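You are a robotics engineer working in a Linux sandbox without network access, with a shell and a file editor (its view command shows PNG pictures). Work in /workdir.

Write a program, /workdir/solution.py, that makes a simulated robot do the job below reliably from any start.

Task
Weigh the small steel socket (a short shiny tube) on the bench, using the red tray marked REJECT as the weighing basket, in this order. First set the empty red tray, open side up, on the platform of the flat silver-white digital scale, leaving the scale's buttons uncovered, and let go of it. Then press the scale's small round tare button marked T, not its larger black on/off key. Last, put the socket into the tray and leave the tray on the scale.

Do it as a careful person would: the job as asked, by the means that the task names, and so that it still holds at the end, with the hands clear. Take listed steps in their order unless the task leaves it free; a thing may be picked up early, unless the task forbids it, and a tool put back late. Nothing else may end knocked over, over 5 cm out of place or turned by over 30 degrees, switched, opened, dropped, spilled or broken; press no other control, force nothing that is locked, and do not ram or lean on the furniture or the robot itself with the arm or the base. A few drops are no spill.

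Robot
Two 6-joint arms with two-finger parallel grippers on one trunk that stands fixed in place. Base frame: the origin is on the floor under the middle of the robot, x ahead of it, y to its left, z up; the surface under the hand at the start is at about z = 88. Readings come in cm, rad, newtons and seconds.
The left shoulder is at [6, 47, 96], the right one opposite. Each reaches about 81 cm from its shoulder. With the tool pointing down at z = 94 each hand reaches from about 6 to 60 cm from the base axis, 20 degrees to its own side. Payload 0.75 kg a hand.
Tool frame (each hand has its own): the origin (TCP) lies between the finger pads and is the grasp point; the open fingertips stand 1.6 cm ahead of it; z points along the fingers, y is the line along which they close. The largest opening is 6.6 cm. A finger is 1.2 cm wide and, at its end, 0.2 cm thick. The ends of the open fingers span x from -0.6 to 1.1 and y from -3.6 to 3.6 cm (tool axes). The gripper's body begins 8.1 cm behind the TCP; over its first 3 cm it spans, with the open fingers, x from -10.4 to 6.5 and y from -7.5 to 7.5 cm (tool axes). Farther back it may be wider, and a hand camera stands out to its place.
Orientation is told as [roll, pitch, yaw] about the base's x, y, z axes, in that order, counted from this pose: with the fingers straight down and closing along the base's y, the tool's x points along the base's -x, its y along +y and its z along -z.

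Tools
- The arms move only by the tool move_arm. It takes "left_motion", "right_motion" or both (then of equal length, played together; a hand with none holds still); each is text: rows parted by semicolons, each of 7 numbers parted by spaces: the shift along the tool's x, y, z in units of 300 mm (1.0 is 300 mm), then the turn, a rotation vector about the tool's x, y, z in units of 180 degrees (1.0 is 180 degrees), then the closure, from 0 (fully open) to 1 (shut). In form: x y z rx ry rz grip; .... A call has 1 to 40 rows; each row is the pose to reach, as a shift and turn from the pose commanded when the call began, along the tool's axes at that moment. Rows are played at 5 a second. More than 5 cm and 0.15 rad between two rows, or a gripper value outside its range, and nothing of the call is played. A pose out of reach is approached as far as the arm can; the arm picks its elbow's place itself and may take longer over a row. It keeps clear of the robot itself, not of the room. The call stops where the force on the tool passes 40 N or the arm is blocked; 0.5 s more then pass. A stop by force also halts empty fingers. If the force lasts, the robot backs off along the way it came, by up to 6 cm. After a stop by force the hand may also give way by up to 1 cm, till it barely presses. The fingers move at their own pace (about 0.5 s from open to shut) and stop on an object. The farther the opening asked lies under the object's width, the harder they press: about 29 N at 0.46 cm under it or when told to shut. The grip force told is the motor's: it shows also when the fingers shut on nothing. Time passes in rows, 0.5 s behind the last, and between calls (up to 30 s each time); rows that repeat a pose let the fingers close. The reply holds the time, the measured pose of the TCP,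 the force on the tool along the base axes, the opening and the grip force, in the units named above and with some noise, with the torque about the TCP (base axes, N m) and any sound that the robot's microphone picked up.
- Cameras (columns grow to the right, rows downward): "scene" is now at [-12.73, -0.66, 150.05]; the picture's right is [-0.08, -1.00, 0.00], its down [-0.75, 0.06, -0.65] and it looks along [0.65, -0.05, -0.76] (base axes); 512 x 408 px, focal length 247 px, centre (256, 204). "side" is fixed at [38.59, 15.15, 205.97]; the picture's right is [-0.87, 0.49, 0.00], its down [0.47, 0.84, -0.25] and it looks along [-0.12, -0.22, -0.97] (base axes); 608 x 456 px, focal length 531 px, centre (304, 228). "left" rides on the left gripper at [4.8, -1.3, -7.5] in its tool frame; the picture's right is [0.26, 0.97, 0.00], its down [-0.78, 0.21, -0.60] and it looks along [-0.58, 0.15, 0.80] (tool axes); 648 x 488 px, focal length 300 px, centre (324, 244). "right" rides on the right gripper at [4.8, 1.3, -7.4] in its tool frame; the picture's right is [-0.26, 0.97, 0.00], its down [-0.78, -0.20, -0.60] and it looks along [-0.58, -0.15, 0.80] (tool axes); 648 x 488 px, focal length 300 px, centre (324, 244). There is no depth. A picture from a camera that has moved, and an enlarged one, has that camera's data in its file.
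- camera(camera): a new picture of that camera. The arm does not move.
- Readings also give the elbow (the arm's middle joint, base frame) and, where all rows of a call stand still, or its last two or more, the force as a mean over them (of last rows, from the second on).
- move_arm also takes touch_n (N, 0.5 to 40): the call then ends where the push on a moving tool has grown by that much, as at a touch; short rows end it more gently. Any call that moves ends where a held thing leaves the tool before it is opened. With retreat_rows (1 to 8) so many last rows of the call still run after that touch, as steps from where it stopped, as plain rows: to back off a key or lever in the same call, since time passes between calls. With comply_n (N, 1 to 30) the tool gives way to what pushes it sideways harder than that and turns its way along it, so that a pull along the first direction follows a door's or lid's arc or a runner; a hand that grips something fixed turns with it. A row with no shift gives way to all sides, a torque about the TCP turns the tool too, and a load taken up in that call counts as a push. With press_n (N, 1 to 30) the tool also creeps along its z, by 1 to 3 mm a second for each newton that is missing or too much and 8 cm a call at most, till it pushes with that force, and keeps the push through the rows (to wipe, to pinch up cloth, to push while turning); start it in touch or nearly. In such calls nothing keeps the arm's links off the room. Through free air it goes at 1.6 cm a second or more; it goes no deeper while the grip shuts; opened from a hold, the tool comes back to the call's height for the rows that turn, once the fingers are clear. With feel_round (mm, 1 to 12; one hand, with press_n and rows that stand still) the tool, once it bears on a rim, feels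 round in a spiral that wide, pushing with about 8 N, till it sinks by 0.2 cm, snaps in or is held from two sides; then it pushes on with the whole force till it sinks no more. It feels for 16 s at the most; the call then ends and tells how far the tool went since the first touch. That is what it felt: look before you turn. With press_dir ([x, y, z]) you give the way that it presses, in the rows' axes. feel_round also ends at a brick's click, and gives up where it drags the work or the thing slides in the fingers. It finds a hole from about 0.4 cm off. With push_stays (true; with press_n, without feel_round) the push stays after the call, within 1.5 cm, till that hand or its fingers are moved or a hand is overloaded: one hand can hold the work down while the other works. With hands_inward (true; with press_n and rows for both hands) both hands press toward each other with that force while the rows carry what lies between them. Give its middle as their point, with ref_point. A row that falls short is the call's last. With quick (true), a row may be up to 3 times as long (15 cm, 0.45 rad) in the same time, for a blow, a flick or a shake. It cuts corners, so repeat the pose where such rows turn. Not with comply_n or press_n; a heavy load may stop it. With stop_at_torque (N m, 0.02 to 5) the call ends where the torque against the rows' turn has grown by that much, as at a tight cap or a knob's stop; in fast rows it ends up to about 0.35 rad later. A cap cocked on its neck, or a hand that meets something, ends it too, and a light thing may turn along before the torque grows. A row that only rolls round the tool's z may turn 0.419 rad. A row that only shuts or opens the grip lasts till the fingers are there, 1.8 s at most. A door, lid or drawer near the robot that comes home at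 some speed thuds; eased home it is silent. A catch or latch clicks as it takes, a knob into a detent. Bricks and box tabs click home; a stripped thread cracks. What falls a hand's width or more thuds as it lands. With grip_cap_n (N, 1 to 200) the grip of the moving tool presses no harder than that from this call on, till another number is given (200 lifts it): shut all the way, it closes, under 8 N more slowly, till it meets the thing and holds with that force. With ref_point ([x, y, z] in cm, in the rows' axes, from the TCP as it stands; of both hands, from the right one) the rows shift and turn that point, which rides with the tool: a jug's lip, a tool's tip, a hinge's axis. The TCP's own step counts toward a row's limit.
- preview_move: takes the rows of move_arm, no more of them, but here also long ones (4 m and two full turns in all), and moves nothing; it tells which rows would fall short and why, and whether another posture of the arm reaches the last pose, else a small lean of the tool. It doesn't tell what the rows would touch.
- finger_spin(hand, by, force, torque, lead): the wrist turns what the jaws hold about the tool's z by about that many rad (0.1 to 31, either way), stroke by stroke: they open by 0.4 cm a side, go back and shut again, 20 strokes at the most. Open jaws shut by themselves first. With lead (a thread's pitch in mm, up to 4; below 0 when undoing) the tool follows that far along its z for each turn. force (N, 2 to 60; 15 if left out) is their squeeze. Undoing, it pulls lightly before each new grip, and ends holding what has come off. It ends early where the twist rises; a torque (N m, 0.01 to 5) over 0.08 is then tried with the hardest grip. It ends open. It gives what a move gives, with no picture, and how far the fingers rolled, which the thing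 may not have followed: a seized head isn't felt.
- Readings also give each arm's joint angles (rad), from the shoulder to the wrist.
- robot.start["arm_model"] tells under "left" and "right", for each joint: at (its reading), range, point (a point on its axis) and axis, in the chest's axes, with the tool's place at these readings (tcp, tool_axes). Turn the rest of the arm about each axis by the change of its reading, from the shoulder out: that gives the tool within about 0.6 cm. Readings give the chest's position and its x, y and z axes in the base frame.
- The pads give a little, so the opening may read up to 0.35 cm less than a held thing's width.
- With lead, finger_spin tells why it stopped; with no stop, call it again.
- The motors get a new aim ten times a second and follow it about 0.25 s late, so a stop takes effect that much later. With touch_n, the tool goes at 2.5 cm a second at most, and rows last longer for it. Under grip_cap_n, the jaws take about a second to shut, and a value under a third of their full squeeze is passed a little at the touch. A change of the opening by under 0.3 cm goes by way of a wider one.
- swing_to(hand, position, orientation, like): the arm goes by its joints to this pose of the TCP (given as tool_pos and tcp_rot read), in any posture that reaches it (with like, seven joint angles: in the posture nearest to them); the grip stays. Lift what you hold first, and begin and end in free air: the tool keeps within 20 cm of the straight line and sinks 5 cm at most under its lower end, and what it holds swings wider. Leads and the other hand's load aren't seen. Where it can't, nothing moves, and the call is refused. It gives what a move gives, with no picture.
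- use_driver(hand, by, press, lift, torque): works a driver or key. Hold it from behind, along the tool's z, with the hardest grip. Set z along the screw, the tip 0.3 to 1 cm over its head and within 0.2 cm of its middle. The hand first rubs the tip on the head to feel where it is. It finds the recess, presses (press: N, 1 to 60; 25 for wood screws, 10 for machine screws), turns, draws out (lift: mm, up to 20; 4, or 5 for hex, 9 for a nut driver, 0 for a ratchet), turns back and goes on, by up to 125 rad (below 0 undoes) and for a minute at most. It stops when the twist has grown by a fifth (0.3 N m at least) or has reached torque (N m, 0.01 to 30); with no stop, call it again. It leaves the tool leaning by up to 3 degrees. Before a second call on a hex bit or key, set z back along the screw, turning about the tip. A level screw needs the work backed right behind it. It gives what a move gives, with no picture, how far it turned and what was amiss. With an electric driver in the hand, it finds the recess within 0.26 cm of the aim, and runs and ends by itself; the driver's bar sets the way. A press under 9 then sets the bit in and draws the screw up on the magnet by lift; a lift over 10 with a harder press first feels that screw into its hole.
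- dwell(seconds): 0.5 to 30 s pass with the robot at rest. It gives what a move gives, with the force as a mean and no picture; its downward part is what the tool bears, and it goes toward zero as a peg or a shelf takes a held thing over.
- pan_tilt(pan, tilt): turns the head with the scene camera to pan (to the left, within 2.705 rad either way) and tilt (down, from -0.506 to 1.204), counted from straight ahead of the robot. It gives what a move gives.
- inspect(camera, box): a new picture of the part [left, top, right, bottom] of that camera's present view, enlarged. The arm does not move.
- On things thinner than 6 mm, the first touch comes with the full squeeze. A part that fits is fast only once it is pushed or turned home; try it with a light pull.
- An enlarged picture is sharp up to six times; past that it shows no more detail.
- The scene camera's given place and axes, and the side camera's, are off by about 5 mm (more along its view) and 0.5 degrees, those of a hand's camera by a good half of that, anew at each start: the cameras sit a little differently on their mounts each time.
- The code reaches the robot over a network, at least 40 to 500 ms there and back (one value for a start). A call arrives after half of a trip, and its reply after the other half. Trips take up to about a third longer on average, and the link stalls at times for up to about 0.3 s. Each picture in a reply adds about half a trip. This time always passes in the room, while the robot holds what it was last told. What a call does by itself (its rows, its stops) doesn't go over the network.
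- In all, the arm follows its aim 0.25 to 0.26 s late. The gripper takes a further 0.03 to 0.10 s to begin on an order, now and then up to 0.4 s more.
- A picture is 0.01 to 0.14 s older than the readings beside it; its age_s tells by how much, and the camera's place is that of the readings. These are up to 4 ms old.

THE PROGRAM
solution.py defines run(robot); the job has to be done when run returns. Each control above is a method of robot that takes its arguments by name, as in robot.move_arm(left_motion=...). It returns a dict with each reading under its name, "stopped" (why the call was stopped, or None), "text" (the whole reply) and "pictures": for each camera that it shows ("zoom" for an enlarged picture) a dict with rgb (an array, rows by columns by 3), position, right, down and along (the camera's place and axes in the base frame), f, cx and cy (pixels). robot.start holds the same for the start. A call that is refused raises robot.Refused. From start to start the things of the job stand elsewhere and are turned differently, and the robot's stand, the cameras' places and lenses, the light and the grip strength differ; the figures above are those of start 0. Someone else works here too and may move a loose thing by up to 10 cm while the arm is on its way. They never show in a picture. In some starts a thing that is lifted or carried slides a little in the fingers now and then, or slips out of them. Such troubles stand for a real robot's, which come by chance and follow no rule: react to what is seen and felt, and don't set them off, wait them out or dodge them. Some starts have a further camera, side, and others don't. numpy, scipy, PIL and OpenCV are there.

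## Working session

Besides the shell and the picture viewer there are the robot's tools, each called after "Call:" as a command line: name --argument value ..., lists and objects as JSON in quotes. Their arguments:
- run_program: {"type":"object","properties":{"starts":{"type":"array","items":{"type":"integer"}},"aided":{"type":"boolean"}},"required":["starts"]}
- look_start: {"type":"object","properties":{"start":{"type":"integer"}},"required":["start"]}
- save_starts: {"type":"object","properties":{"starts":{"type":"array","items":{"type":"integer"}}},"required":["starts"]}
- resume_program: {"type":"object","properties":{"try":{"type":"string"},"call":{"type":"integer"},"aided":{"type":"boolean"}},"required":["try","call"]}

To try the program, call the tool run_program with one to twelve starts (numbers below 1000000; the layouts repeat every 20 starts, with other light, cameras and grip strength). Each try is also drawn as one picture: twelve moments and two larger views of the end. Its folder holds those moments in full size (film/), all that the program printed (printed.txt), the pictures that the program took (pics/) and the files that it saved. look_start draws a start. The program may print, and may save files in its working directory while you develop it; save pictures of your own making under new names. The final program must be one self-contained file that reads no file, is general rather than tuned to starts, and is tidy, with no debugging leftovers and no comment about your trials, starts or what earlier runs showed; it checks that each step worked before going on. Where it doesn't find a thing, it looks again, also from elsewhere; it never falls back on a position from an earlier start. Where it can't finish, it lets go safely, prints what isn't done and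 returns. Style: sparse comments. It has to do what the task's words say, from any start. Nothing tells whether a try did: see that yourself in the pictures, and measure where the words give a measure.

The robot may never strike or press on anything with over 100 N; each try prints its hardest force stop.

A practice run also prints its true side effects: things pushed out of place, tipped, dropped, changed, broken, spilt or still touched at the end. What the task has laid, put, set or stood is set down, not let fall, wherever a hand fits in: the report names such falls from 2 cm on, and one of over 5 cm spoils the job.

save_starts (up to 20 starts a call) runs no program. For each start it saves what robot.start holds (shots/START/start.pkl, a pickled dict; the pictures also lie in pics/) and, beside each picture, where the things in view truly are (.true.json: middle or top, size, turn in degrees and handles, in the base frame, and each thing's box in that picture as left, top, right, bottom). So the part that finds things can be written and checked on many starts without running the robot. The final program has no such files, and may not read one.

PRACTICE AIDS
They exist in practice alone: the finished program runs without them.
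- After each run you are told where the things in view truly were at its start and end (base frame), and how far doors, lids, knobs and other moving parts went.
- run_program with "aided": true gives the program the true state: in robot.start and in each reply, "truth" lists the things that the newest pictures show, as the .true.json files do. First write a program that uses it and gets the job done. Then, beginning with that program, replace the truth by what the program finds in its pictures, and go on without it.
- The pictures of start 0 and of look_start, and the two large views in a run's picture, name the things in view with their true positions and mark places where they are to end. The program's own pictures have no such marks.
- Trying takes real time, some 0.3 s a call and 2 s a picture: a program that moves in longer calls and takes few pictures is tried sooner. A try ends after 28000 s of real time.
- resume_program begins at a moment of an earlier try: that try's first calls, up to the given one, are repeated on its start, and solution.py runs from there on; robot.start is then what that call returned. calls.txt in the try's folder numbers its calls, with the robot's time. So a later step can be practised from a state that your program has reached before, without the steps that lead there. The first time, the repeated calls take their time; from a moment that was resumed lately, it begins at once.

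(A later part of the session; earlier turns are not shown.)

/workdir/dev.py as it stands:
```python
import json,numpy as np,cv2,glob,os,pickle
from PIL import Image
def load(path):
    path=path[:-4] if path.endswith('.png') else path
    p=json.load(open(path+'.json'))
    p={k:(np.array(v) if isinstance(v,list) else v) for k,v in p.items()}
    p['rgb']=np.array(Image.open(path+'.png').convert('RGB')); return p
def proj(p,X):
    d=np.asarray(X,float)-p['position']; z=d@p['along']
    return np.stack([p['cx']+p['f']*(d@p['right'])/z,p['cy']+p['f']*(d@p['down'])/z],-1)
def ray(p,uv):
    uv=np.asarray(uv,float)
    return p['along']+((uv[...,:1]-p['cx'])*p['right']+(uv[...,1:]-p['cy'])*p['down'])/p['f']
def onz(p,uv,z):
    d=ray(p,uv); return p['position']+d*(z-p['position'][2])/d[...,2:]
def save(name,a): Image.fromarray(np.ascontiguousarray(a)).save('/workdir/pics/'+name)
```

```bash
cd /workdir; sed -n '3,40p' runs/005_start2/out.txt | cut -c1-260 | sed "s/'size': \[25.0, 25.0, 5.0\], //; s/'name': //"; grep -E "^held|^over|^set|heard" runs/005_start1[13]/out.txt | cut -c1-200| sed "s/'size': \[25.0, 25.0, 5.0\], //; s/'name': //"
cat > lm.py <<'E'
import sys,pickle,cv2,numpy as np
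from PIL import Image, ImageDraw
cols,w=int(sys.argv[1]),int(sys.argv[2]); ims=[]
for a in sys.argv[3:]:
    run,tags=a.split(':'); L=pickle.load(open(f'runs/{run}/log.pkl','rb'))
    for t in tags.split(','):
        ims+=[(run+' '+t,e[1]['rgb']) for e in L if e[0]==t]
h=int(w*0.78); im=Image.new('RGB',(w*cols,h*((len(ims)+cols-1)//cols)))
for k,(n,a) in enumerate(ims):
    a=Image.fromarray(a); s=min(w/a.width,h/a.height); a=a.resize((int(a.width*s),int(a.height*s)),Image.LANCZOS)
    ImageDraw.Draw(a).text((3,3),n,fill=(255,255,0)); im.paste(a,(w*(k%cols),h*(k//cols)))
im.save('pics/m.png')
E
python3 lm.py 4 400 005_start2:tray_hover,tray_held,tray_over,tray_placed,T_far,T_on,s_grip,end 005_start13:bench,s_high,s_low
```

```text
t=7.5 left cmd [ 35.16  25.54 103.3 ] err [-0.29  0.47 -0.07] [0.7 0.3 0. ] F [-8.9, 9.9, -4.6] T [0.27, 0.35, 0.18] open 6.6 0.1 None []
t=8.8 left cmd [35.16 25.54 96.3 ] err [0.11 0.05 0.56] [ 0.1 -0.5 -0.1] F [0.3, -2.1, 6.9] T [0.19, 0.25, 0.2] open 6.6 0.0 None []
t=10.3 left cmd [35.16 25.54 96.3 ] err [0.08 0.07 0.44] [ 0.1 -0.4  0. ] F [0.7, -1.4, 7.1] T [0.22, 0.24, 0.17] open 6.6 0.0 None []
t=11.7 left cmd [35.16 25.54 90.8 ] err [ 0.23 -0.03  0.57] [ 0.  -0.7  0.1] F [1.4, -3.2, 7.5] T [0.26, 0.22, 0.2] open 6.6 0.1 None []
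t=13.8 left cmd [35.16 25.54 90.8 ] err [0.26 0.07 0.49] [ 0.  -0.7  0.1] F [0.0, 1.3, 6.7] T [0.01, 0.1, 0.17] open 0.36 29.1 None []
t=15.9 left cmd [34.16 25.54 96.3 ] err [ 0.06  0.14 -1.07] [ 2.   0.7 -0. ] F [7.4, -9.6, -6.9] T [0.15, -0.13, -0.14] open 0.36 28.7 None []
held {'parts tray', 'centre': [37.1, 13.0, 95.3], 'yaw': -167.0, 'tilt': 3, 'foot_top_z': [92.1, 98.6]}
t=19.2 left cmd [39.7  9.5 96.6] err [-0.15  0.63 -0.6 ] [ 1.5 -0.2 -0.1] F [-10.4, 15.5, -7.2] T [0.1, -0.3, -0.11] open 0.36 29.3 None []
t=21.7 left cmd [41.5 -2.6 96.6] err [ 0.01  0.51 -0.97] [ 1.8 -0.2 -0.1] F [-14.5, 27.7, -9.0] T [0.15, -0.27, -0.07] open 0.4 28.9 None []
over {'parts tray', 'centre': [40.4, -15.2, 95.9], 'yaw': 174.0, 'tilt': 3, 'foot_top_z': [92.5, 99.3]}
t=25.1 left cmd [42.6 -2.1 91.2] err [-0.2  -0.22  1.31] [ 0.8 -1.  -0.7] F [-5.6, 9.7, -3.4] T [-0.24, -0.39, -0.19] open 0.36 29.0 stopped in row 12 (left hand): the force on the tool changed by as much as was asked; the commanded pose now lies on the row's 
set {'parts tray', 'centre': [41.1, -15.3, 93.3], 'yaw': 173.0, 'tilt': 6, 'foot_top_z': [89.4, 97.2]}
t=26.8 left cmd [42.4  -2.32 92.51] err [-0.34  0.05  0.48] [0.4 0.8 0.5] F [-4.3, 7.0, 1.4] T [0.34, 0.06, 0.14] open 6.6 0.1 None []
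t=28.3 left cmd [ 39.4   -0.32 102.51] err [ 0.08 -0.01 -1.71] [2.  1.7 0.7] F [-0.8, 2.0, -9.5] T [-0.23, -0.28, -0.07] open 6.6 0.0 None []
t=32.6 left cmd [ 28.  50. 112.] err [-0.5  -0.15  0.01] [-1.   1.4  0.7] F [0.0, -1.5, -9.1] T [-0.06, -0.39, 0.02] open 6.6 0.1 None []
placed {'parts tray', 'centre': [41.1, -15.5, 92.3], 'yaw': 174.0, 'tilt': 0, 'foot_top_z': [89.8, 94.8]}
t=35.7 right cmd [ 26.48 -25.3  105.72] err [-0.19 -0.48 -0.1 ] [-0.3  0.1 -0.2] F [-5.4, -8.2, -5.2] T [-0.17, 0.29, -0.07] open 6.6 0.1 None []
t=37.0 right cmd [ 26.48 -25.3   97.72] err [0.06 0.04 0.43] [ 0.4 -0.5 -0. ] F [-0.5, 1.8, 6.0] T [-0.1, 0.2, -0.07] open 6.6 0.0 None []
t=38.9 right cmd [ 26.48 -25.3   95.22] err [0.32 0.14 1.07] [ 0.9 -1.1  0.4] F [-2.2, 4.0, 26.4] T [-0.56, 0.32, 0.03] open 0.0 23.0 None []
t=40.3 right cmd [ 26.48 -25.3   93.02] err [0.48 0.25 3.29] [ 1.5 -2.6  0.8] F [-3.0, 0.1, 5.5] T [0.05, -0.18, 0.13] open 0.07 1.8 stopped in row 2 (right hand): the force on the tool passed its limit at 50 N (the readings are from after the stop); the comma
t=41.9 right cmd [ 26.48 -25.3   89.92] err [0.49 0.27 6.41] [ 1.7 -2.5  0.8] F [-0.5, 0.0, 2.2] T [0.23, -0.07, 0.04] open 0.03 0.7 stopped in row 3 (right hand): the force on the tool changed by as much as was asked; the commanded pose now lies on the row's 
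[] None
t=43.6 right cmd [ 26.48 -25.3  105.72] err [ 0.14  0.11 -0.87] [-1.4  1.1 -0.5] F [1.3, 2.6, -7.6] T [0.13, -0.22, 0.0] open 0.0 0.0 None []
t=46.1 right cmd [ 38.8 -48.4 105.4] err [-0.21  0.09 -0.2 ] [ 0.4  0.6 -0. ] F [-11.4, 1.4, -7.6] T [-0.08, -0.28, -0.02] open 6.6 0.0 None []
t=47.4 right cmd [ 38.8 -48.4  98.4] err [-0.01  0.08  0.51] [ 0.4  0.2 -0.1] F [1.6, 0.2, 5.5] T [0.03, 0.29, -0.02] open 6.6 0.0 None []
t=48.7 right cmd [ 38.8 -48.4  93.9] err [-0.02  0.11  0.38] [ 0.4  0.4 -0. ] F [2.4, 0.8, 5.8] T [0.02, 0.24, -0.04] open 5.02 0.0 None []
t=50.4 right cmd [ 38.8 -48.4  89.9] err [-0.03  0.15  0.33] [ 0.4  0.3 -0.1] F [2.5, 0.7, 6.0] T [0.05, 0.32, -0.02] open 5.02 0.1 None []
t=52.5 right cmd [ 38.8 -48.4  89.9] err [-0.03  0.13  0.22] [ 0.4  0.2 -0.1] F [2.1, 0.6, 8.8] T [-0.02, 0.4, 0.08] open 1.82 29.1 None []
t=54.6 right cmd [ 38.8 -48.4 100.4] err [-0.21  0.04 -1.24] [ 0.5  2.4 -0.2] F [0.9, 1.2, -8.2] T [-0.07, -0.29, 0.0] open 1.82 29.1 None []
t=57.5 right cmd [ 39.5 -17.7 100.4] err [ 0.14 -0.38 -0.2 ] [-0.2  0.6 -0.3] F [-12.0, -11.1, -5.6] T [0.1, -0.28, -0.01] open 1.82 29.2 None []
t=59.0 right cmd [ 39.5 -17.7  93.5] err [ 0.28 -0.07  0.33] [ 0.1  0.3 -0.3] F [2.4, 0.7, 5.6] T [-0.22, 0.17, 0.03] open 1.82 28.7 None []
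t=61.1 right cmd [ 39.5 -17.7  91. ] err [ 0.22 -0.16  1.49] [-0.1  0.3 -0.2] F [-2.9, -2.7, -2.4] T [0.14, -0.32, 0.01] open 1.82 29.2 stopped in row 7 (right hand): the force on the tool changed by as much as was asked; the commanded pose now lies on the row
{'socket', 'centre': [40.3, -18.1, 91.6], 'size': [1.9, 1.8, 2.8], 'yaw': -143.0, 'tilt': 2, 'foot_top_z': [90.2, 93.1]}
t=62.8 right cmd [ 39.72 -17.86  92.49] err [-0.15 -0.09  0.03] [-0.4  0.7 -0.2] F [-6.2, -5.7, -2.1] T [0.15, -0.32, 0.04] open 5.31 0.1 None []
t=64.3 right cmd [ 39.72 -17.86 104.49] err [ 0.1   0.07 -1.31] [-1.5  2.  -0.3] F [1.0, -0.5, -6.5] T [0.14, -0.22, 0.0] open 5.31 0.1 None []
t=68.0 right cmd [ 26. -55. 114.] err [ 0.13  0.05 -0.25] [0.9 1.2 0.1] F [1.7, 0.0, -7.9] T [-0.14, -0.26, -0.04] open 6.6 0.0 None []
{'socket', 'centre': [40.2, -18.2, 91.6], 'size': [1.9, 1.8, 2.8], 'yaw': -143.0, 'tilt': 0, 'foot_top_z': [90.2, 93.0]} {'name': 'parts tray', 'centre': [41.5, -15.1, 92.3], 'yaw': 174.0, 'tilt': 0, 'foot_top_z': [89.8, 94.8
runs/005_start11/out.txt:held {'parts tray', 'centre': [34.7, 13.0, 93.2], 'yaw': -96.0, 'tilt': 4, 'foot_top_z': [89.8, 96.7]}
runs/005_start11/out.txt:over {'parts tray', 'centre': [41.2, -15.0, 94.8], 'yaw': -91.0, 'tilt': 3, 'foot_top_z': [91.3, 98.3]}
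runs/005_start11/out.txt:set {'parts tray', 'centre': [41.3, -14.9, 92.8], 'yaw': -92.0, 'tilt': 3, 'foot_top_z': [89.6, 95.9]}
runs/005_start11/out.txt:['heard: click'] click
runs/005_start13/out.txt:held {'parts tray', 'centre': [37.7, 25.1, 95.7], 'yaw': -84.0, 'tilt': 6, 'foot_top_z': [91.7, 99.6]}
runs/005_start13/out.txt:over {'parts tray', 'centre': [41.7, -9.1, 95.5], 'yaw': -90.0, 'tilt': 4, 'foot_top_z': [92.1, 98.9]}
runs/005_start13/out.txt:set {'parts tray', 'centre': [41.8, -9.9, 93.8], 'yaw': -91.0, 'tilt': 9, 'foot_top_z': [89.4, 98.2]}
```

View /workdir/pics/m.png

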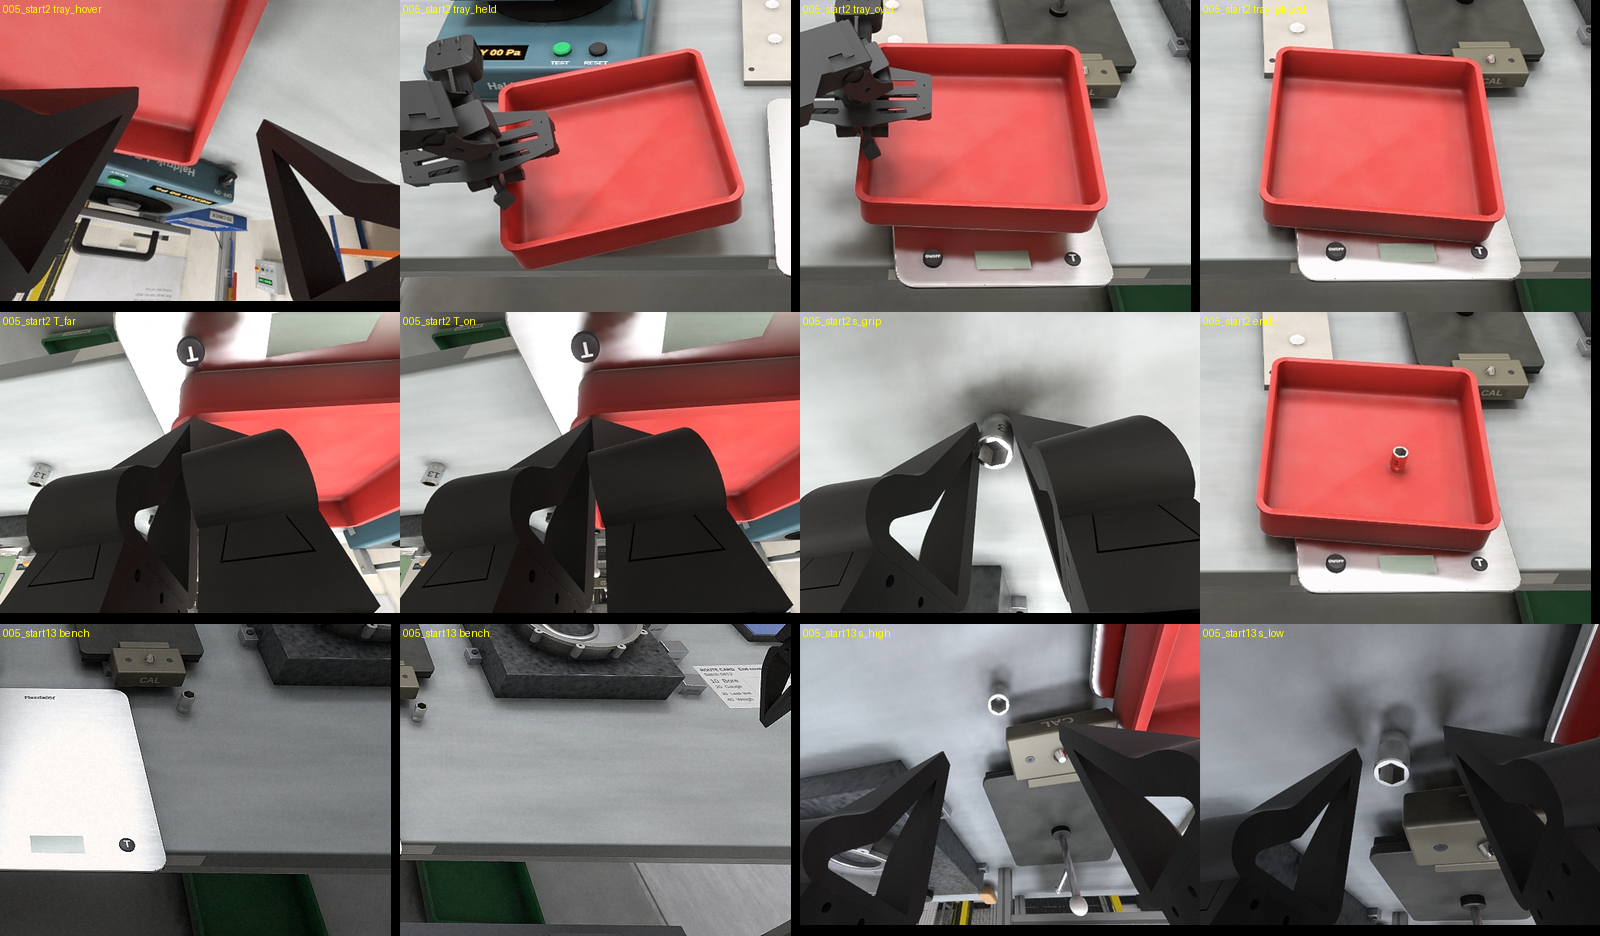

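```bash
cd /workdir; cat > t1.py <<'E'
from dev import *
L=pickle.load(open('runs/005_start11/log.pkl','rb'))
def top(p,c,half,z,res):
    g=np.arange(-half,half,res)+res/2
    X=np.stack(np.broadcast_arrays(c[0]-g[:,None],c[1]-g[None,:],z),-1)
    uv=(proj(p,X)-0.5).astype('float32')
    return cv2.remap(p['rgb'],uv[...,0],uv[...,1],cv2.INTER_LINEAR)
ims=[]
for tag,z in(('tray',93),('tray',88),('scale',89.8)):
    e=[e for e in L if e[0]==tag][0]
    c=e[2]['parts tray' if tag=='tray' else 'parts scale']['centre']
    a=top(e[1],c,16,z,1/16).copy()
    for k in range(0,513,16): a[k-1:k,:6]=255,255,0; a[:6,k-1:k]=255,255,0
    ims.append(a)
save('m.png',np.hstack(ims))
for run in('005_start2','005_start11','005_start13'):
  for e in pickle.load(open(f'runs/{run}/log.pkl','rb')):
    if e[0] in('tray','tray_over','tray_hover'):
        a=e[1]['rgb'].astype(float); ch=a[...,0]/(a.sum(-1)+20)
        print(run,e[0],np.histogram(ch,np.arange(.3,.8,.04))[0]//200, np.percentile(a[ch>.5],[5,50,95],axis=0).round().tolist())
E
python3 t1.py
```

```text
005_start2 tray [474   8   5  12 144 160  33  26  67   5   0   0] [[109.0, 28.0, 24.0], [211.0, 85.0, 82.0], [252.0, 114.0, 109.0]]
005_start2 tray_hover [852 140  12   6 245  86  15  19  32   3   0   0] [[73.0, 24.0, 21.0], [170.0, 52.0, 44.0], [230.0, 105.0, 102.0]]
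005_start2 tray_over [587  36   7  11  43 197  47  13  45   7   0   0] [[97.0, 26.0, 23.0], [203.0, 84.0, 80.0], [246.0, 112.0, 108.0]]
005_start11 tray [305 230   4   4  80 213  37  23  23  55   3   0] [[110.0, 23.0, 17.0], [234.0, 100.0, 89.0], [248.0, 117.0, 106.0]]
005_start11 tray_hover [718 228  32  14 184 111  24  21  30   4   0   0] [[103.0, 25.0, 20.0], [201.0, 83.0, 75.0], [230.0, 106.0, 98.0]]
005_start11 tray_over [485 176   9  19  77 128  38  16  29  29   0   0] [[90.0, 21.0, 16.0], [190.0, 77.0, 68.0], [230.0, 108.0, 98.0]]
005_start13 tray [508   7   5   7 149 135  44  23  56   8   0   0] [[88.0, 20.0, 17.0], [164.0, 54.0, 52.0], [227.0, 102.0, 101.0]]
005_start13 tray_hover [571 134  10   7 395  95  19  38  95  44   0   0] [[96.0, 19.0, 17.0], [140.0, 31.0, 28.0], [208.0, 88.0, 88.0]]
005_start13 tray_over [604  16  21  25 155  54  24  21  33   2   0   0] [[78.0, 16.0, 14.0], [119.0, 30.0, 27.0], [205.0, 90.0, 89.0]]
```

View /workdir/pics/m.png

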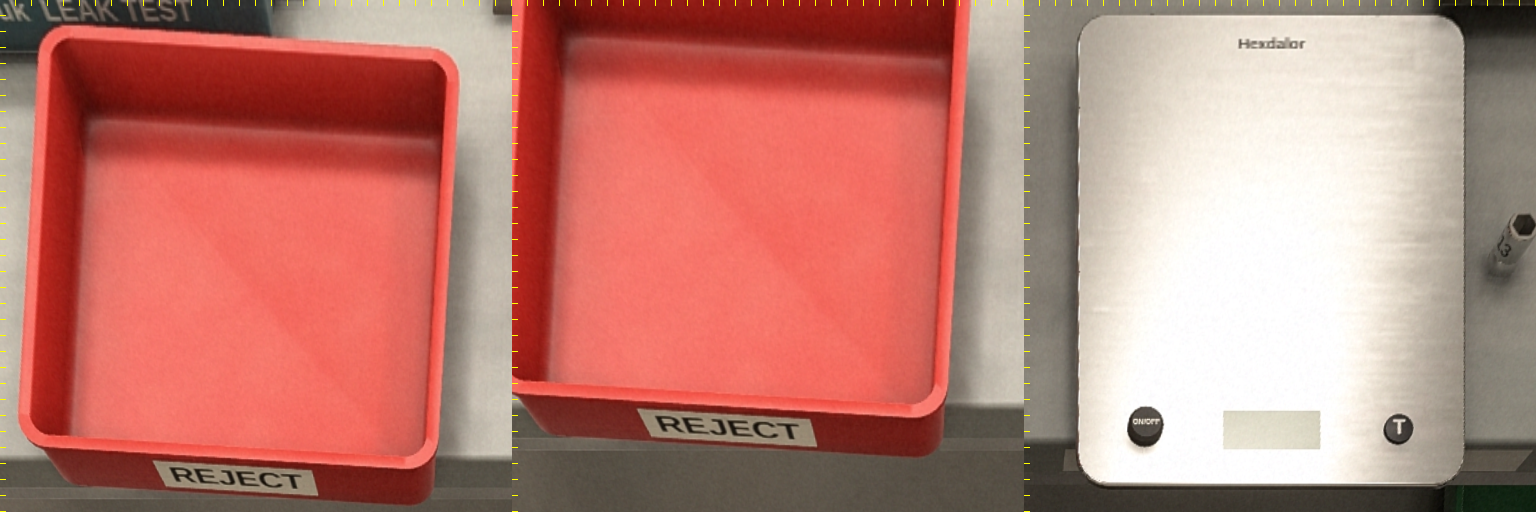

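```bash
mkdir -p /workdir/src; cd /workdir; cat > src/a_base.py <<'E'
"""Weigh a socket: set the red tray on the scale, press tare, put the socket into the tray."""
from dataclasses import dataclass

import cv2
import numpy as np
from scipy import ndimage
from scipy.optimize import least_squares
from scipy.spatial.transform import Rotation

# Lengths are in cm, angles in rad.
BENCH_Z = 88.0

TRAY_HALF, TRAY_HEIGHT, TRAY_CORNER = 12.6, 5.0, 1.7
TRAY_RIM, TRAY_FLOOR, TRAY_WALL_AT = 0.75, 0.4, 12.2

SCALE_HALF = np.array([14.5, 12.0])
SCALE_TOP = BENCH_Z + 1.8
BUTTON_ROW, BUTTON_GAP = -11.1, 15.6
TARE_RADIUS, TARE_TOP = 0.9, SCALE_TOP + 0.3

SOCKET_RADIUS, SOCKET_LENGTH, SOCKET_HEX = 0.92, 2.8, 0.66

DOWN = np.diag([-1.0, 1.0, -1.0])
UP = np.array([0.0, 0.0, 1.0])


def turn(roll=0.0, pitch=0.0, yaw=0.0):
    return Rotation.from_euler("xyz", [roll, pitch, yaw]).as_matrix()


def rotvec(matrix):
    return Rotation.from_matrix(matrix).as_rotvec()


def wrap(angle, period):
    return (angle + period / 2) % period - period / 2


def at_height(point, z):
    return np.array([point[0], point[1], z])


def circle(count):
    angles = np.arange(count) * 2 * np.pi / count
    return np.stack([np.cos(angles), np.sin(angles), np.zeros(count)], -1)


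def box_distance(points, half, corner):
    """Signed distance of points (x, y) from a rounded rectangle about the origin."""
    q = np.abs(points[..., :2]) - (half - corner)
    return np.linalg.norm(np.maximum(q, 0), axis=-1) + np.minimum(q.max(-1), 0) - corner


@dataclass
class Pose:
    pos: np.ndarray
    rot: np.ndarray

    def to_base(self, points):
        return self.pos + np.asarray(points, float) @ self.rot.T

    def to_local(self, points):
        return (np.asarray(points, float) - self.pos) @ self.rot

    def shifted(self, shift):
        return Pose(self.pos + shift, self.rot)

    def nudged(self, change):
        return Pose(self.pos + change[:3], Rotation.from_rotvec(change[3:]).as_matrix() @ self.rot)

    @property
    def yaw(self):
        return np.arctan2(self.rot[1, 0], self.rot[0, 0])

    @property
    def tilt(self):
        return np.arccos(np.clip(abs(self.rot[2, 2]), 0, 1))


class Picture:
    def __init__(self, data):
        self.rgb = np.asarray(data["rgb"], np.float32)
        self.gray = self.rgb.mean(-1)
        axes = np.stack([data["right"], data["down"], data["along"]], -1)
        self.camera = Pose(np.array(data["position"], float), Rotation.from_matrix(axes).as_matrix())
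        self.focal = data["f"]
        self.centre = np.array([data["cx"], data["cy"]]) - 0.5

    def project(self, points):
        local = self.camera.to_local(points)
        return self.centre + self.focal * local[..., :2] / np.maximum(local[..., 2:], 1e-3)

    def rays(self, pixels):
        flat = (np.asarray(pixels, float) - self.centre) / self.focal
        return np.concatenate([flat, np.ones_like(flat[..., :1])], -1) @ self.camera.rot.T

    def on_level(self, pixels, z):
        rays = self.rays(pixels)
        return self.camera.pos + rays * (z - self.camera.pos[2]) / rays[..., 2:]

    def on_plane(self, pixels, pose, z=0.0):
        """Where the pixels' rays meet the plane at local height z of a pose, in its axes."""
        eye, rays = pose.to_local(self.camera.pos), self.rays(pixels) @ pose.rot
        return eye + rays * (z - eye[2]) / rays[..., 2:]

    def sample(self, channel, points):
        pixels = self.project(points)
        return ndimage.map_coordinates(channel, [pixels[..., 1], pixels[..., 0]], order=1, cval=np.nan)

    def edges(self, channel, points, normals, reach):
        """Pixel and strength of the channel's steepest rise along each normal."""
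        steps = np.linspace(-reach, reach, 41)
        lines = points[:, None] + steps[:, None] * normals[:, None]
        slope = ndimage.gaussian_filter1d(self.sample(channel, lines), 1.5, order=1, mode="nearest")
        best = np.nan_to_num(slope * (1 - 0.3 * (steps / reach) ** 2)).argmax(1)
        rows = np.arange(len(points))
        return self.project(lines[rows, best]), np.nan_to_num(slope[rows, best]) * (best % 40 > 0)

    def red(self):
        r, g, b = np.moveaxis(cv2.GaussianBlur(self.rgb, (0, 0), 0.8), -1, 0)
        return (r > 0.46 * (r + g + b + 20)) & (g - b < 0.25 * (r - b)) & (r > 70)


def ground_grid(centre, half, step, z):
    x = np.arange(-half[0], half[0] + 1e-6, step) + centre[0]
    y = np.arange(-half[1], half[1] + 1e-6, step) + centre[1]
    return np.stack(np.broadcast_arrays(x[:, None], y[None, :], z), -1)


def robust_fit(residuals, count, scale):
    return least_squares(residuals, np.zeros(count), loss="cauchy", f_scale=scale).x
E
cat > src/b_tray.py <<'E'


# ---- Seeing the tray. Its pose is that of the middle of its rim. ----

def largest_patch(mask):
    mask = cv2.morphologyEx(mask.astype(np.uint8), cv2.MORPH_OPEN, np.ones((2, 2), np.uint8), anchor=(0, 0))
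    labels, count = ndimage.label(mask)
    if count == 0:
        return mask > 0
    return labels == 1 + np.bincount(labels.ravel())[1:].argmax()


def convex_outline(mask):
    """The pixels of a mask's border that lie on its convex hull."""
    inside = np.argwhere(mask)[:, ::-1].astype(np.int32)
    if len(inside) < 200:
        return np.zeros((0, 2))
    hull = cv2.fillConvexPoly(np.zeros(mask.shape, np.uint8), cv2.convexHull(inside), 1)
    border = mask & ~ndimage.binary_erosion(mask, border_value=1)
    border &= ~ndimage.binary_erosion(hull, iterations=3, border_value=1)
    return np.argwhere(border)[::2, ::-1].astype(float)


def spot_tray(picture):
    """A rough pose from the largest red patch within reach."""
    grid = ground_grid((40, 0), (30, 70), 0.5, BENCH_Z + TRAY_HEIGHT / 2)
    patch = largest_patch(picture.sample(picture.red().astype(np.float32), grid) > 0.5)
    if patch.sum() * 0.25 < TRAY_HALF ** 2:
        return None
    centre, _, degrees = cv2.minAreaRect(grid[patch][:, :2].astype(np.float32))
    return Pose(at_height(centre, BENCH_Z + TRAY_HEIGHT), turn(yaw=wrap(np.radians(degrees), np.pi / 2)))


def fit_tray(picture, guess):
    """The tray's full pose from its rim, which is lighter than its walls; None if it does not fit."""
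    red = largest_patch(picture.red())
    if red.sum() < 3000:
        return None
    light = np.percentile(picture.gray[red], 90)
    shade = np.clip(np.where(red, picture.gray, 0), 0.5 * light, None) / light
    outline = convex_outline(largest_patch(cv2.GaussianBlur(shade, (0, 0), 1) > 0.75) | False)
    if len(outline) < 50:
        return None

    def refit(pose, pixels, inset, scale):
        def misses(change):
            points = picture.on_plane(pixels, pose.nudged(change))
            return np.r_[box_distance(points, TRAY_HALF, TRAY_CORNER) + inset, 0.02 * change[:3], 0.3 * change[3:]]
        change = robust_fit(misses, 6, scale)
        return pose.nudged(change), np.abs(misses(change)[:-6])

    pose = guess
    for scale in (2.0, 0.3):
        pose, _ = refit(pose, outline, 0.0, scale)

    along = np.linspace(-10.5, 10.5, 30)
    outward = np.repeat(circle(4), len(along), 0)
    sideways = np.cross(UP, outward) * np.tile(along, 4)[:, None]
    inset = np.repeat([0.0, TRAY_RIM], len(outward))
    points = np.r_[outward, outward] * (TRAY_HALF - inset[:, None]) + np.r_[sideways, sideways]
    normals = np.r_[-outward, outward]
    for reach in (0.9, 0.5):
        pixels, strength = picture.edges(shade, pose.to_base(points), normals @ pose.rot.T, reach)
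        seen = strength > 0.02 * reach
        pose, misses = refit(pose, pixels[seen], inset[seen], 0.08)
    good = np.zeros(len(points), bool)
    good[seen] = misses < 0.15
    sides = good.reshape(2, 4, -1).any(0).sum(1)
    DEBUG.update(pixels=pixels, good=good, outline=outline, sides=sides, rms=np.median(misses), shade=shade)
    if sides.min() < 4 or sides.sum() < 65 or pose.tilt > 0.6:
        return None
    quarter = pose.yaw - wrap(pose.yaw, np.pi / 2)
    return Pose(pose.pos, pose.rot @ turn(yaw=-quarter))
E
cat > build.py <<'E'
import glob,sys
src=''.join(open(f).read() for f in sorted(glob.glob('/workdir/src/*.py')))
open('/workdir/core.py','w').write(src+'\nDEBUG={}\n')
E
cat > t2.py <<'E'
import build, sys, time
from core import *
import core, dev, pickle, glob
ims=[]
for run in sorted(glob.glob('runs/005_*')):
    L=pickle.load(open(run+'/log.pkl','rb'))
    for tag,p,known,r in L:
        if tag=='wide': g=spot_tray(Picture(p)); print('spot',g.pos.round(1),np.degrees(g.yaw).round(1))
        if tag in('tray','tray_hover_scene','tray_held','tray_over','tray_set','tray_placed','end'):
            t=known['parts tray']; c=np.array(t['centre'])
            guess=g if tag=='tray' else Pose(c+[1,-1,2.5+1],turn(yaw=wrap(np.radians(t['yaw']),np.pi/2)+0.05))
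            t0=time.time(); P=Picture(p); q=fit_tray(P,guess); D=core.DEBUG
            if q is None: print(run,tag,None,D['sides'])
            else: print(run[5:],tag,(q.to_base([0,0,-2.5])-c).round(2),round(np.degrees(wrap(q.yaw-np.radians(t['yaw']),np.pi/2)),1),'tilt',np.degrees(rotvec(q.rot@turn(yaw=-q.yaw))[:2]).round(1),t['tilt'],D['sides'],D['rms'].round(3),round(time.time()-t0,2))
            a=p['rgb'].copy()
            for u in D['outline']: cv2.circle(a,tuple(u.round().astype(int)),0,(0,0,255),-1)
            for u,k in zip(D['pixels'],D['good']): cv2.circle(a,tuple(u.round().astype(int)),1,(0,255,0) if k else (255,255,0),-1)
            ims.append(a)
dev.save('m.png',np.hstack([ims[i] for i in(1,3,18)]))
E
python3 t2.py
```

```text
spot [37.9 14.5 93. ] -2.4
005_start11 tray [-1.55  0.53  2.38] -0.5 tilt [ 0.1 -0.2] 0 [30 30 30 30] 0.027 0.07
005_start11 tray_hover_scene [ 4.69  0.67 -4.81] -1.1 tilt [ -1.5 -10.1] 0 [30  6 30 30] 0.033 0.09
005_start11 tray_held [-1.55  0.57  2.36] 0.2 tilt [ 3.8 -0.1] 4 [30 12 30 30] 0.04 0.07
005_start11 tray_over [ 1.55 -0.55 -0.92] 1.5 tilt [ 4.9 -5.6] 3 [30  5 29 30] 0.038 0.07
005_start11 tray_set [ 2.83 -1.14 -2.2 ] 2.7 tilt [-0.7 -5.6] 3 [30  5 29 30] 0.041 0.1
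005_start11 tray_placed [-1.77  1.2   2.35] 0.4 tilt [ 0.1 -0.2] 0 [30 30 30 30] 0.029 0.06
005_start11 end [-1.76  1.2   2.35] 0.4 tilt [ 0.1 -0.2] 0 [30 30 30 30] 0.03 0.06
spot [42.5 17.8 93. ] 3.8
005_start13 tray [-0.05 -0.35  1.27] -0.5 tilt [ 0.4 -0.2] 0 [30 30 30 30] 0.033 0.06
005_start13 tray_hover_scene [ 7.61  1.04 -6.62] -1.8 tilt [-0.7 -9.7] 0 [20 10 30 30] 0.034 0.06
005_start13 tray_held [-0.14 -0.69  1.33] -0.8 tilt [-4.9  0.8] 6 [30 11 30 30] 0.028 0.06
005_start13 tray_over [ 2.92 -1.22 -2.06] 1.0 tilt [-1.6 -2.4] 4 [29  7 30 30] 0.049 0.07
005_start13 tray_set [-0.51  0.24  1.19] 0.1 tilt [-8.2  0.2] 9 [30  4 30 30] 0.041 0.06
005_start13 tray_placed [-0.5   0.18  1.18] -0.6 tilt [0.5 0.1] 0 [30 30 30 30] 0.035 0.06
005_start13 end [-0.67  0.19  1.05] -0.6 tilt [ 0.5 -1.4] 0 [30 30 29 30] 0.044 0.06
spot [38.3 14.7 93. ] 19.3
005_start2 tray [-1.77  0.81  0.71] 0.2 tilt [0.2 0.2] 0 [30 30 30 30] 0.031 0.06
005_start2 tray_hover_scene [ 2.21  0.98 -3.36] 1.2 tilt [ 3.1 -3.9] 0 [23 14 30 30] 0.035 0.06
005_start2 tray_held [-1.91  0.72  0.88] 0.9 tilt [-2.9 -0.3] 3 [30  9 30 30] 0.042 0.07
005_start2 tray_over [-1.73  1.42  0.78] 0.8 tilt [-3.3 -0.1] 3 [30  5 30 30] 0.029 0.07
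005_start2 tray_set [-1.83  1.41  0.92] 0.8 tilt [-6.   0.5] 6 [30  7 30 30] 0.037 0.07
005_start2 tray_placed [-1.74  1.39  0.84] 0.2 tilt [0.  0.4] 0 [30 30 30 30] 0.024 0.06
005_start2 end [-1.81  1.41  0.85] 0.7 tilt [0.  0.4] 0 [30 30 30 30] 0.026 0.07
```

View /workdir/pics/m.png

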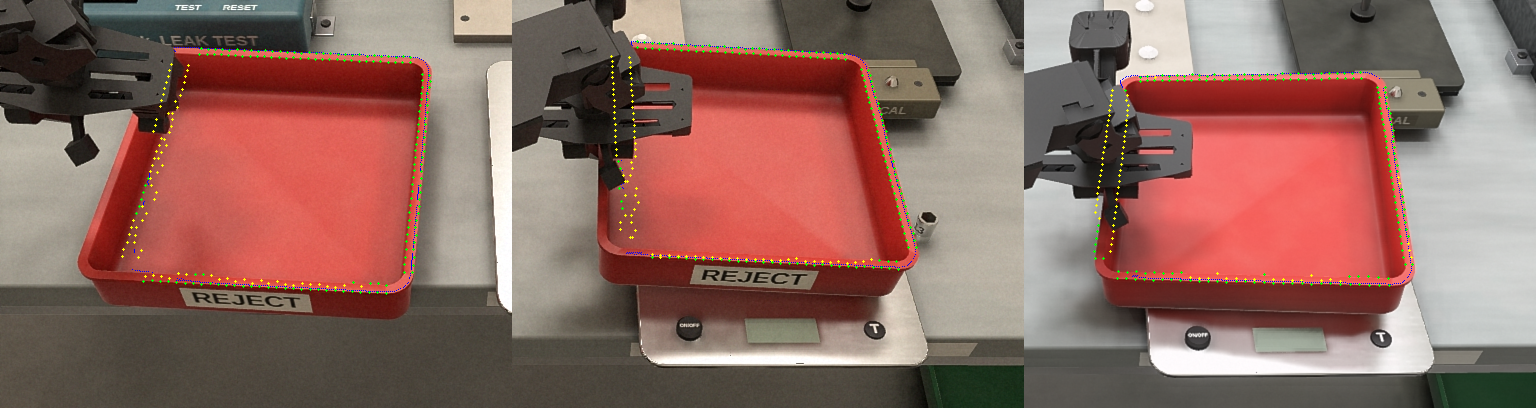

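```bash
cd /workdir; cat > t3.py <<'E'
from dev import *
ims=[]
for run,tag in(('005_start11','tray_hover_scene'),('005_start11','tray_over'),('005_start13','tray_over'),('005_start13','tray_hover_scene')):
    e=[e for e in pickle.load(open(f'runs/{run}/log.pkl','rb')) if e[0]==tag][0]
    a=cv2.GaussianBlur(e[1]['rgb'].astype('float32'),(0,0),0.8); q=(a[...,1]+a[...,2])/(2*a[...,0]+1)
    ims.append(cv2.resize(cv2.applyColorMap(np.clip((q-0.1)/0.6*255,0,255).astype('uint8'),cv2.COLORMAP_JET)[...,::-1],None,fx=.75,fy=.75))
save('m.png',np.hstack(ims))
E
python3 t3.py
```

```text
(no output)
```

View /workdir/pics/m.png

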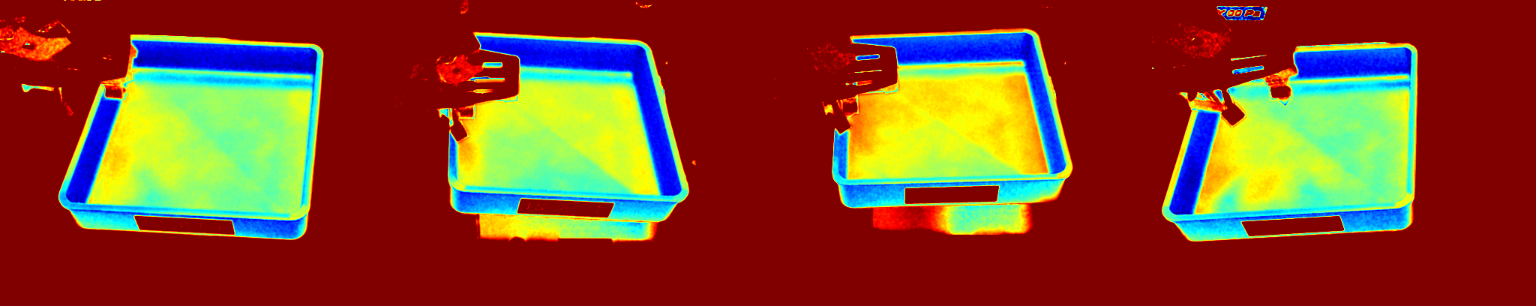

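```bash
cd /workdir; python3 - <<'E'
s=open('src/a_base.py').read()
a=s.index('    def edges(');b=s.index('    def red(')
s=s[:a]+'''    def edges(self, channel, points, normals, reach, blur):
        """Pixel and height of the channel's largest step up along each normal."""
        steps = np.arange(-reach, reach + 1e-6, blur / 3)
        lines = points[:, None] + steps[:, None] * normals[:, None]
        rise = ndimage.gaussian_filter1d(self.sample(channel, lines), 3, order=1, mode="nearest")
        rise = np.nan_to_num(rise) * 3 * np.sqrt(2 * np.pi)
        best = (rise * (1 - 0.3 * (steps / reach) ** 2)).argmax(1)
        rows = np.arange(len(points))
        return self.project(lines[rows, best]), rise[rows, best]

'''+s[b:]
s=s.replace("TRAY_HALF, TRAY_HEIGHT, TRAY_CORNER = 12.6, 5.0, 1.7","TRAY_HALF, TRAY_FOOT_HALF, TRAY_HEIGHT, TRAY_CORNER = 12.9, 12.4, 5.0, 1.8")
open('src/a_base.py','w').write(s)
E
cat > src/b_tray.py <<'E'


# ---- Seeing the tray. Its pose is that of the middle of its rim. ----

def largest_patch(mask):
    labels, count = ndimage.label(ndimage.binary_opening(mask))
    if count == 0:
        return labels > 0
    return labels == 1 + np.bincount(labels.ravel())[1:].argmax()


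def convex_outline(mask):
    """The pixels of a mask's border that lie on its convex hull, and which of them face down."""
    hull = np.zeros(mask.shape, np.uint8)
    if mask.any():
        cv2.fillConvexPoly(hull, cv2.convexHull(np.argwhere(mask)[:, ::-1].astype(np.int32)), 1)
    border = mask & ~ndimage.binary_erosion(mask, border_value=1)
    border &= ~ndimage.binary_erosion(hull, iterations=3, border_value=1)
    rows, cols = np.nonzero(border)
    rise, across = np.gradient(ndimage.gaussian_filter(hull.astype(float), 4))
    faces_down = -rise[rows, cols] > 0.6 * np.abs(across[rows, cols])
    return np.c_[cols, rows].astype(float)[::2], faces_down[::2]


def off_rim(picture, pixels, tray):
    return box_distance(picture.on_plane(pixels, tray), TRAY_HALF, TRAY_CORNER)


def off_silhouette(picture, pixels, tray):
    foot = box_distance(picture.on_plane(pixels, tray, -TRAY_HEIGHT), TRAY_FOOT_HALF, TRAY_CORNER)
    return np.minimum(off_rim(picture, pixels, tray), foot)


def rim_points():
    """Points round the rim's outer edge and their outward normals, side by side."""
    straight = TRAY_HALF - TRAY_CORNER
    bend = np.radians([30, 10] + [0] * 26 + [10, 30]) * np.repeat([-1, 1], 15)
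    normals = np.c_[np.cos(bend), np.sin(bend), np.zeros(30)]
    along = np.clip(np.linspace(-1.16, 1.16, 30), -1, 1) * straight
    points = np.c_[np.full(30, straight), along, np.zeros(30)] + TRAY_CORNER * normals
    quarters = [turn(yaw=k * np.pi / 2).T for k in range(4)]
    return np.vstack([points @ q for q in quarters]), np.vstack([normals @ q for q in quarters])


def spot_tray(picture):
    """A rough pose from the largest red patch within reach."""
    grid = ground_grid((40, 0), (30, 70), 0.5, BENCH_Z + TRAY_HEIGHT / 2)
    patch = largest_patch(picture.sample(picture.red().astype(np.float32), grid) > 0.5)
    if patch.sum() * 0.25 < TRAY_HALF ** 2:
        return None
    centre, _, degrees = cv2.minAreaRect(grid[patch][:, :2].astype(np.float32))
    return Pose(at_height(centre, BENCH_Z + TRAY_HEIGHT), turn(yaw=wrap(np.radians(degrees), np.pi / 2)))


def fit_tray(picture, guess):
    """The tray's full pose in an enlarged scene picture, or None if its rim is not there."""
    red = largest_patch(picture.red())
    if red.sum() < 3000:
        return None
    light = np.percentile(picture.gray[red], 90)
    shade = np.clip(np.where(red, picture.gray, 0) / light, 0.4, None)

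    def refit(pose, misses, scale):
        def residuals(change):
            return np.r_[misses(pose.nudged(change)), 0.1 * scale * change[:3], scale * change[3:]]
        return pose.nudged(robust_fit(residuals, 6, scale))

    # The scale mirrors the near wall, so on that side only the lit rim is trusted.
    far, down = convex_outline(red)
    far = far[~down]
    near, down = convex_outline(largest_patch(cv2.GaussianBlur(shade, (0, 0), 1) > 0.75))
    near = near[down]
    pose = guess
    for scale in (1.5, 0.3):
        pose = refit(pose, lambda p: np.r_[off_silhouette(picture, far, p), off_rim(picture, near, p)], scale)

    outer, normals = rim_points()
    points, normals = np.r_[outer, outer - TRAY_RIM * normals], np.r_[-normals, normals]
    inset = np.repeat([0.0, TRAY_RIM], len(outer))
    for reach in (0.9, 0.5):
        pixels, rise = picture.edges(shade, pose.to_base(points), normals @ pose.rot.T, reach, 0.1)
        seen = rise > 0.1
        pose = refit(pose, lambda p: off_rim(picture, pixels[seen], p) + inset[seen], 0.08)
    good = seen & (np.abs(off_rim(picture, pixels, pose) + inset) < 0.15)
    sides = good.reshape(2, 4, -1).any(0).sum(1)
    DEBUG.update(pixels=pixels, good=good, outline=np.r_[far, near], sides=sides, rms=np.median(np.abs(off_rim(picture, pixels, pose) + inset)[good]))
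    if sides.min() < 3 or sides.sum() < 65 or pose.tilt > 0.6:
        return None
    return Pose(pose.pos, pose.rot @ turn(yaw=wrap(pose.yaw, np.pi / 2) - pose.yaw))


def fit_wall(picture, tray):
    """The tray, shifted sideways and turned so that its left wall lies where a hand's camera sees it."""
    pixels, _ = convex_outline(largest_patch(picture.red()))
    local = picture.on_plane(pixels, tray)
    pixels = pixels[(picture.rays(pixels)[:, 2] < 0) & (np.abs(local[:, 0]) < 8) & (np.abs(local[:, 1] - TRAY_HALF) < 5)]
    if len(pixels) < 25:
        return None
    middle = np.array([0, TRAY_HALF, 0])

    def moved(change):
        rot = turn(yaw=change[1]) @ tray.rot
        return Pose(tray.to_base(middle + [0, change[0], 0]) - rot @ middle, rot)

    change = robust_fit(lambda c: np.r_[off_silhouette(picture, pixels, moved(c)), 0.05 * c[0], c[1]], 2, 0.2)
    fits = np.abs(off_silhouette(picture, pixels, moved(change))) < 0.2
    DEBUG.update(outline=pixels, change=change, fits=fits.mean())
    return moved(change) if fits.mean() > 0.6 and abs(change[1]) < 0.25 else None
E
cat > src/c_scale.py <<'E'


# ---- Seeing the scale. Its pose is that of the middle of its top, x away from the buttons. ----

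def disc(radius):
    size = 2 * int(radius) + 1
    return cv2.getStructuringElement(cv2.MORPH_ELLIPSE, (size, size))


def spot_scale(picture):
    """The middles of light, colourless patches that are large enough, the lightest first."""
    grid = ground_grid((40, 0), (30, 70), 0.5, SCALE_TOP)
    pale = np.nan_to_num(picture.sample(picture.rgb.min(-1), grid))
    score = ndimage.uniform_filter(pale, 44, mode="constant")
    places = []
    for _ in range(4):
        best = grid[np.unravel_index(score.argmax(), score.shape)]
        places.append(best)
        score[np.linalg.norm(grid - best, axis=-1) < 20] = 0
    return places


def dark_discs(picture, grid, step):
    """Middle and diameter of each round dark spot of a button's size."""
    view = np.nan_to_num(picture.sample(picture.gray, grid)).astype(np.float32)
    ground = cv2.morphologyEx(view, cv2.MORPH_CLOSE, disc(1.8 / step))
    found = []
    for darkness in (0.55, 0.4, 0.7):
        spots = cv2.morphologyEx((view < darkness * ground).astype(np.uint8), cv2.MORPH_CLOSE, disc(0.2 / step))
        labels, _ = ndimage.label(ndimage.binary_opening(ndimage.binary_fill_holes(spots), disc(0.5 / step)))
        for number, box in enumerate(ndimage.find_objects(labels), 1):
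            points = grid[box][labels[box] == number]
            middle, diameter = points.mean(0), 2 * step * np.sqrt(len(points) / np.pi)
            is_round = np.linalg.norm(points - middle, axis=1).max() < 0.62 * diameter
            if is_round and 1.4 < diameter < 3 and all(np.linalg.norm(middle - m) > 1 for m, _ in found):
                found.append((middle, diameter))
    return found


def fit_scale(picture, near):
    """The scale's pose from its two buttons, and their distance as seen; None if they are not there."""
    step = 0.08
    spots = dark_discs(picture, ground_grid(near, (22, 22), step, SCALE_TOP + 0.2), step)
    DEBUG.update(spots=spots)
    best, best_light = None, 0.0
    for tare, tare_size in spots:
        for key, key_size in spots:
            gap = np.linalg.norm(key - tare)
            if abs(gap - BUTTON_GAP) > 1 or not 1.08 < key_size / tare_size < 1.7:
                continue
            rot = turn(yaw=np.arctan2(tare[0] - key[0], key[1] - tare[1]))
            scale = Pose(at_height((tare + key) / 2 - BUTTON_ROW * rot[:, 0], SCALE_TOP), rot)
            top = picture.sample(picture.rgb[..., 0], scale.to_base(ground_grid((0, 0), SCALE_HALF - 1.5, 1, 0)))
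            light = np.percentile(np.nan_to_num(top), 25)
            if light > max(best_light, 0.35 * np.percentile(picture.gray, 95)):
                best, best_light = scale, light
                DEBUG.update(gap=gap, sizes=(tare_size, key_size), light=light)
    return best


def tare_button(scale):
    return at_height(scale.to_base([BUTTON_ROW, -BUTTON_GAP / 2, 0]), TARE_TOP)
E
cat >> t2.py <<'E'
for run in sorted(glob.glob('runs/005_*')):
    for tag,p,known,r in pickle.load(open(run+'/log.pkl','rb')):
        sc=np.array(known['parts scale pan']['top'])-[1.8,0,0]
        if tag=='wide': print('spot',[(x-sc).round(0)[:2].tolist() for x in spot_scale(Picture(p))])
        if tag in('scale','tray_over','tray_placed'):
            t0=time.time(); q=fit_scale(Picture(p),sc); D=core.DEBUG
            print(run[5:],tag,None if q is None else ((q.pos-sc).round(2),np.degrees(q.yaw).round(1),D['gap'].round(2),np.round(D['sizes'],2),D['light'].round()),len(D['spots']),round(time.time()-t0,2))
        if tag=='tray_hover':
            t=known['parts tray']; c=np.array(t['centre']); g=Pose(c+[0,0,2.5],turn(yaw=wrap(np.radians(t['yaw']),np.pi/2)))
            q=fit_wall(Picture(p),g); print(tag,q is not None,core.DEBUG.get('change'),core.DEBUG.get('fits'))
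E
python3 t2.py
```

```text
spot [38.4 15.  93. ] -2.7
005_start11 tray [-0.29  0.84  0.93] -0.3 tilt [ 0.3 -0.3] 0 [30 30 30 30] 0.031 0.12
005_start11 tray_hover_scene [-0.31  0.84  0.95] -0.3 tilt [ 0.4 -0.3] 0 [28 20 30 30] 0.031 0.12
005_start11 tray_held [-0.31  0.88  0.94] 0.4 tilt [ 4.1 -0.2] 4 [30 11 30 30] 0.03 0.11
005_start11 tray_over [-0.21  0.79  0.84] -0.3 tilt [ 2.9 -1.9] 3 [26  4 30 30] 0.028 0.11
005_start11 tray_set [-0.23  0.78  0.82] 0.3 tilt [-2.9 -0.3] 3 [27  3 30 30] 0.032 0.11
005_start11 tray_placed [-0.39  0.81  0.94] 0.4 tilt [-0.  -0.2] 0 [30 30 30 30] 0.03 0.11
005_start11 end [-0.4   0.81  0.95] 0.4 tilt [-0.  -0.2] 0 [30 30 30 30] 0.031 0.12
spot [42.9 18.3 93. ] 3.8
005_start13 tray [ 1.31  0.04 -0.16] -0.3 tilt [ 0.6 -0.2] 0 [30 30 30 30] 0.031 0.12
005_start13 tray_hover_scene [ 1.28 -0.01 -0.01] -0.4 tilt [ 0.6 -0.1] 0 [17 18 30 30] 0.031 0.12
005_start13 tray_held [ 1.23 -0.07 -0.06] -0.7 tilt [-4.8  0.8] 6 [30 10 30 30] 0.033 0.12
005_start13 tray_over [ 1.13 -0.17 -0.41] -0.4 tilt [-3.1  0.7] 4 [28  4 30 30] 0.035 0.12
005_start13 tray_set [ 1.17 -0.13 -0.44] -0.0 tilt [-8.5 -0.1] 9 [30  3 30 30] 0.035 0.12
005_start13 tray_placed [ 1.04 -0.11 -0.36] -0.7 tilt [ 0.4 -0.1] 0 [30 30 30 30] 0.036 0.12
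005_start13 end [ 1.05 -0.11 -0.38] -0.7 tilt [ 0.4 -0.2] 0 [30 30 30 30] 0.036 0.12
spot [38.8 15.2 93. ] 18.4
005_start2 tray [-0.58  1.11 -0.64] 0.2 tilt [0.1 0.3] 0 [30 30 30 30] 0.036 0.12
005_start2 tray_hover_scene [-0.66  1.1  -0.51] 0.3 tilt [0.4 0.3] 0 [21 15 30 30] 0.037 0.11
005_start2 tray_held [-0.56  1.09 -0.57] 0.9 tilt [-2.9 -0.5] 3 [30 10 30 30] 0.032 0.12
005_start2 tray_over [-0.22  0.95 -0.73] 0.8 tilt [-3.3 -0.4] 3 [30  3 30 30] 0.034 0.12
005_start2 tray_set [-0.3   0.94 -0.66] 0.9 tilt [-5.9  0.2] 6 [30  6 30 30] 0.035 0.12
005_start2 tray_placed [-0.33  0.98 -0.65] 0.2 tilt [0.  0.3] 0 [30 30 30 30] 0.034 0.12
005_start2 end [-0.4   1.02 -0.64] 0.6 tilt [-0.   0.4] 0 [30 30 30 30] 0.034 1.24
spot [[2.0, 2.0], [21.0, 8.0], [-0.0, -18.0], [9.0, 74.0]]
005_start11 scale (array([0.2 , 0.44, 0.  ]), np.float64(-0.7), np.float64(15.77), array([1.84, 2.38]), np.float32(223.0)) 5 0.24
tray_hover True [-0.16084939  0.0126024 ] 1.0
005_start11 tray_over None 5 0.22
005_start11 tray_placed None 6 0.23
spot [[4.0, -0.0], [22.0, 8.0], [0.0, -20.0], [-0.0, -40.0]]
005_start13 scale (array([ 0.71, -0.1 ,  0.  ]), np.float64(-1.4), np.float64(15.47), array([1.8 , 2.37]), np.float32(214.0)) 4 0.25
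tray_hover True [-0.10276676 -0.02170414] 1.0
005_start13 tray_over (array([  2.29, -10.98,   0.  ]), np.float64(18.5), np.float64(14.64), array([1.55, 1.79]), np.float32(128.0)) 8 0.22
005_start13 tray_placed (array([ 2.88, -9.49,  0.  ]), np.float64(26.8), np.float64(15.55), array([1.55, 1.79]), np.float32(144.0)) 5 0.21
spot [[1.0, 2.0], [-1.0, -18.0], [19.0, 10.0], [-1.0, -42.0]]
005_start2 scale (array([-0.76,  1.03,  0.  ]), np.float64(-0.1), np.float64(15.42), array([1.8 , 2.31]), np.float32(211.0)) 4 0.21
tray_hover True [0.52402009 0.04311114] 1.0
005_start2 tray_over None 7 0.23
005_start2 tray_placed (array([-0.89,  0.88,  0.  ]), np.float64(-1.0), np.float64(15.36), array([1.4 , 2.29]), np.float32(186.0)) 5 0.21
```

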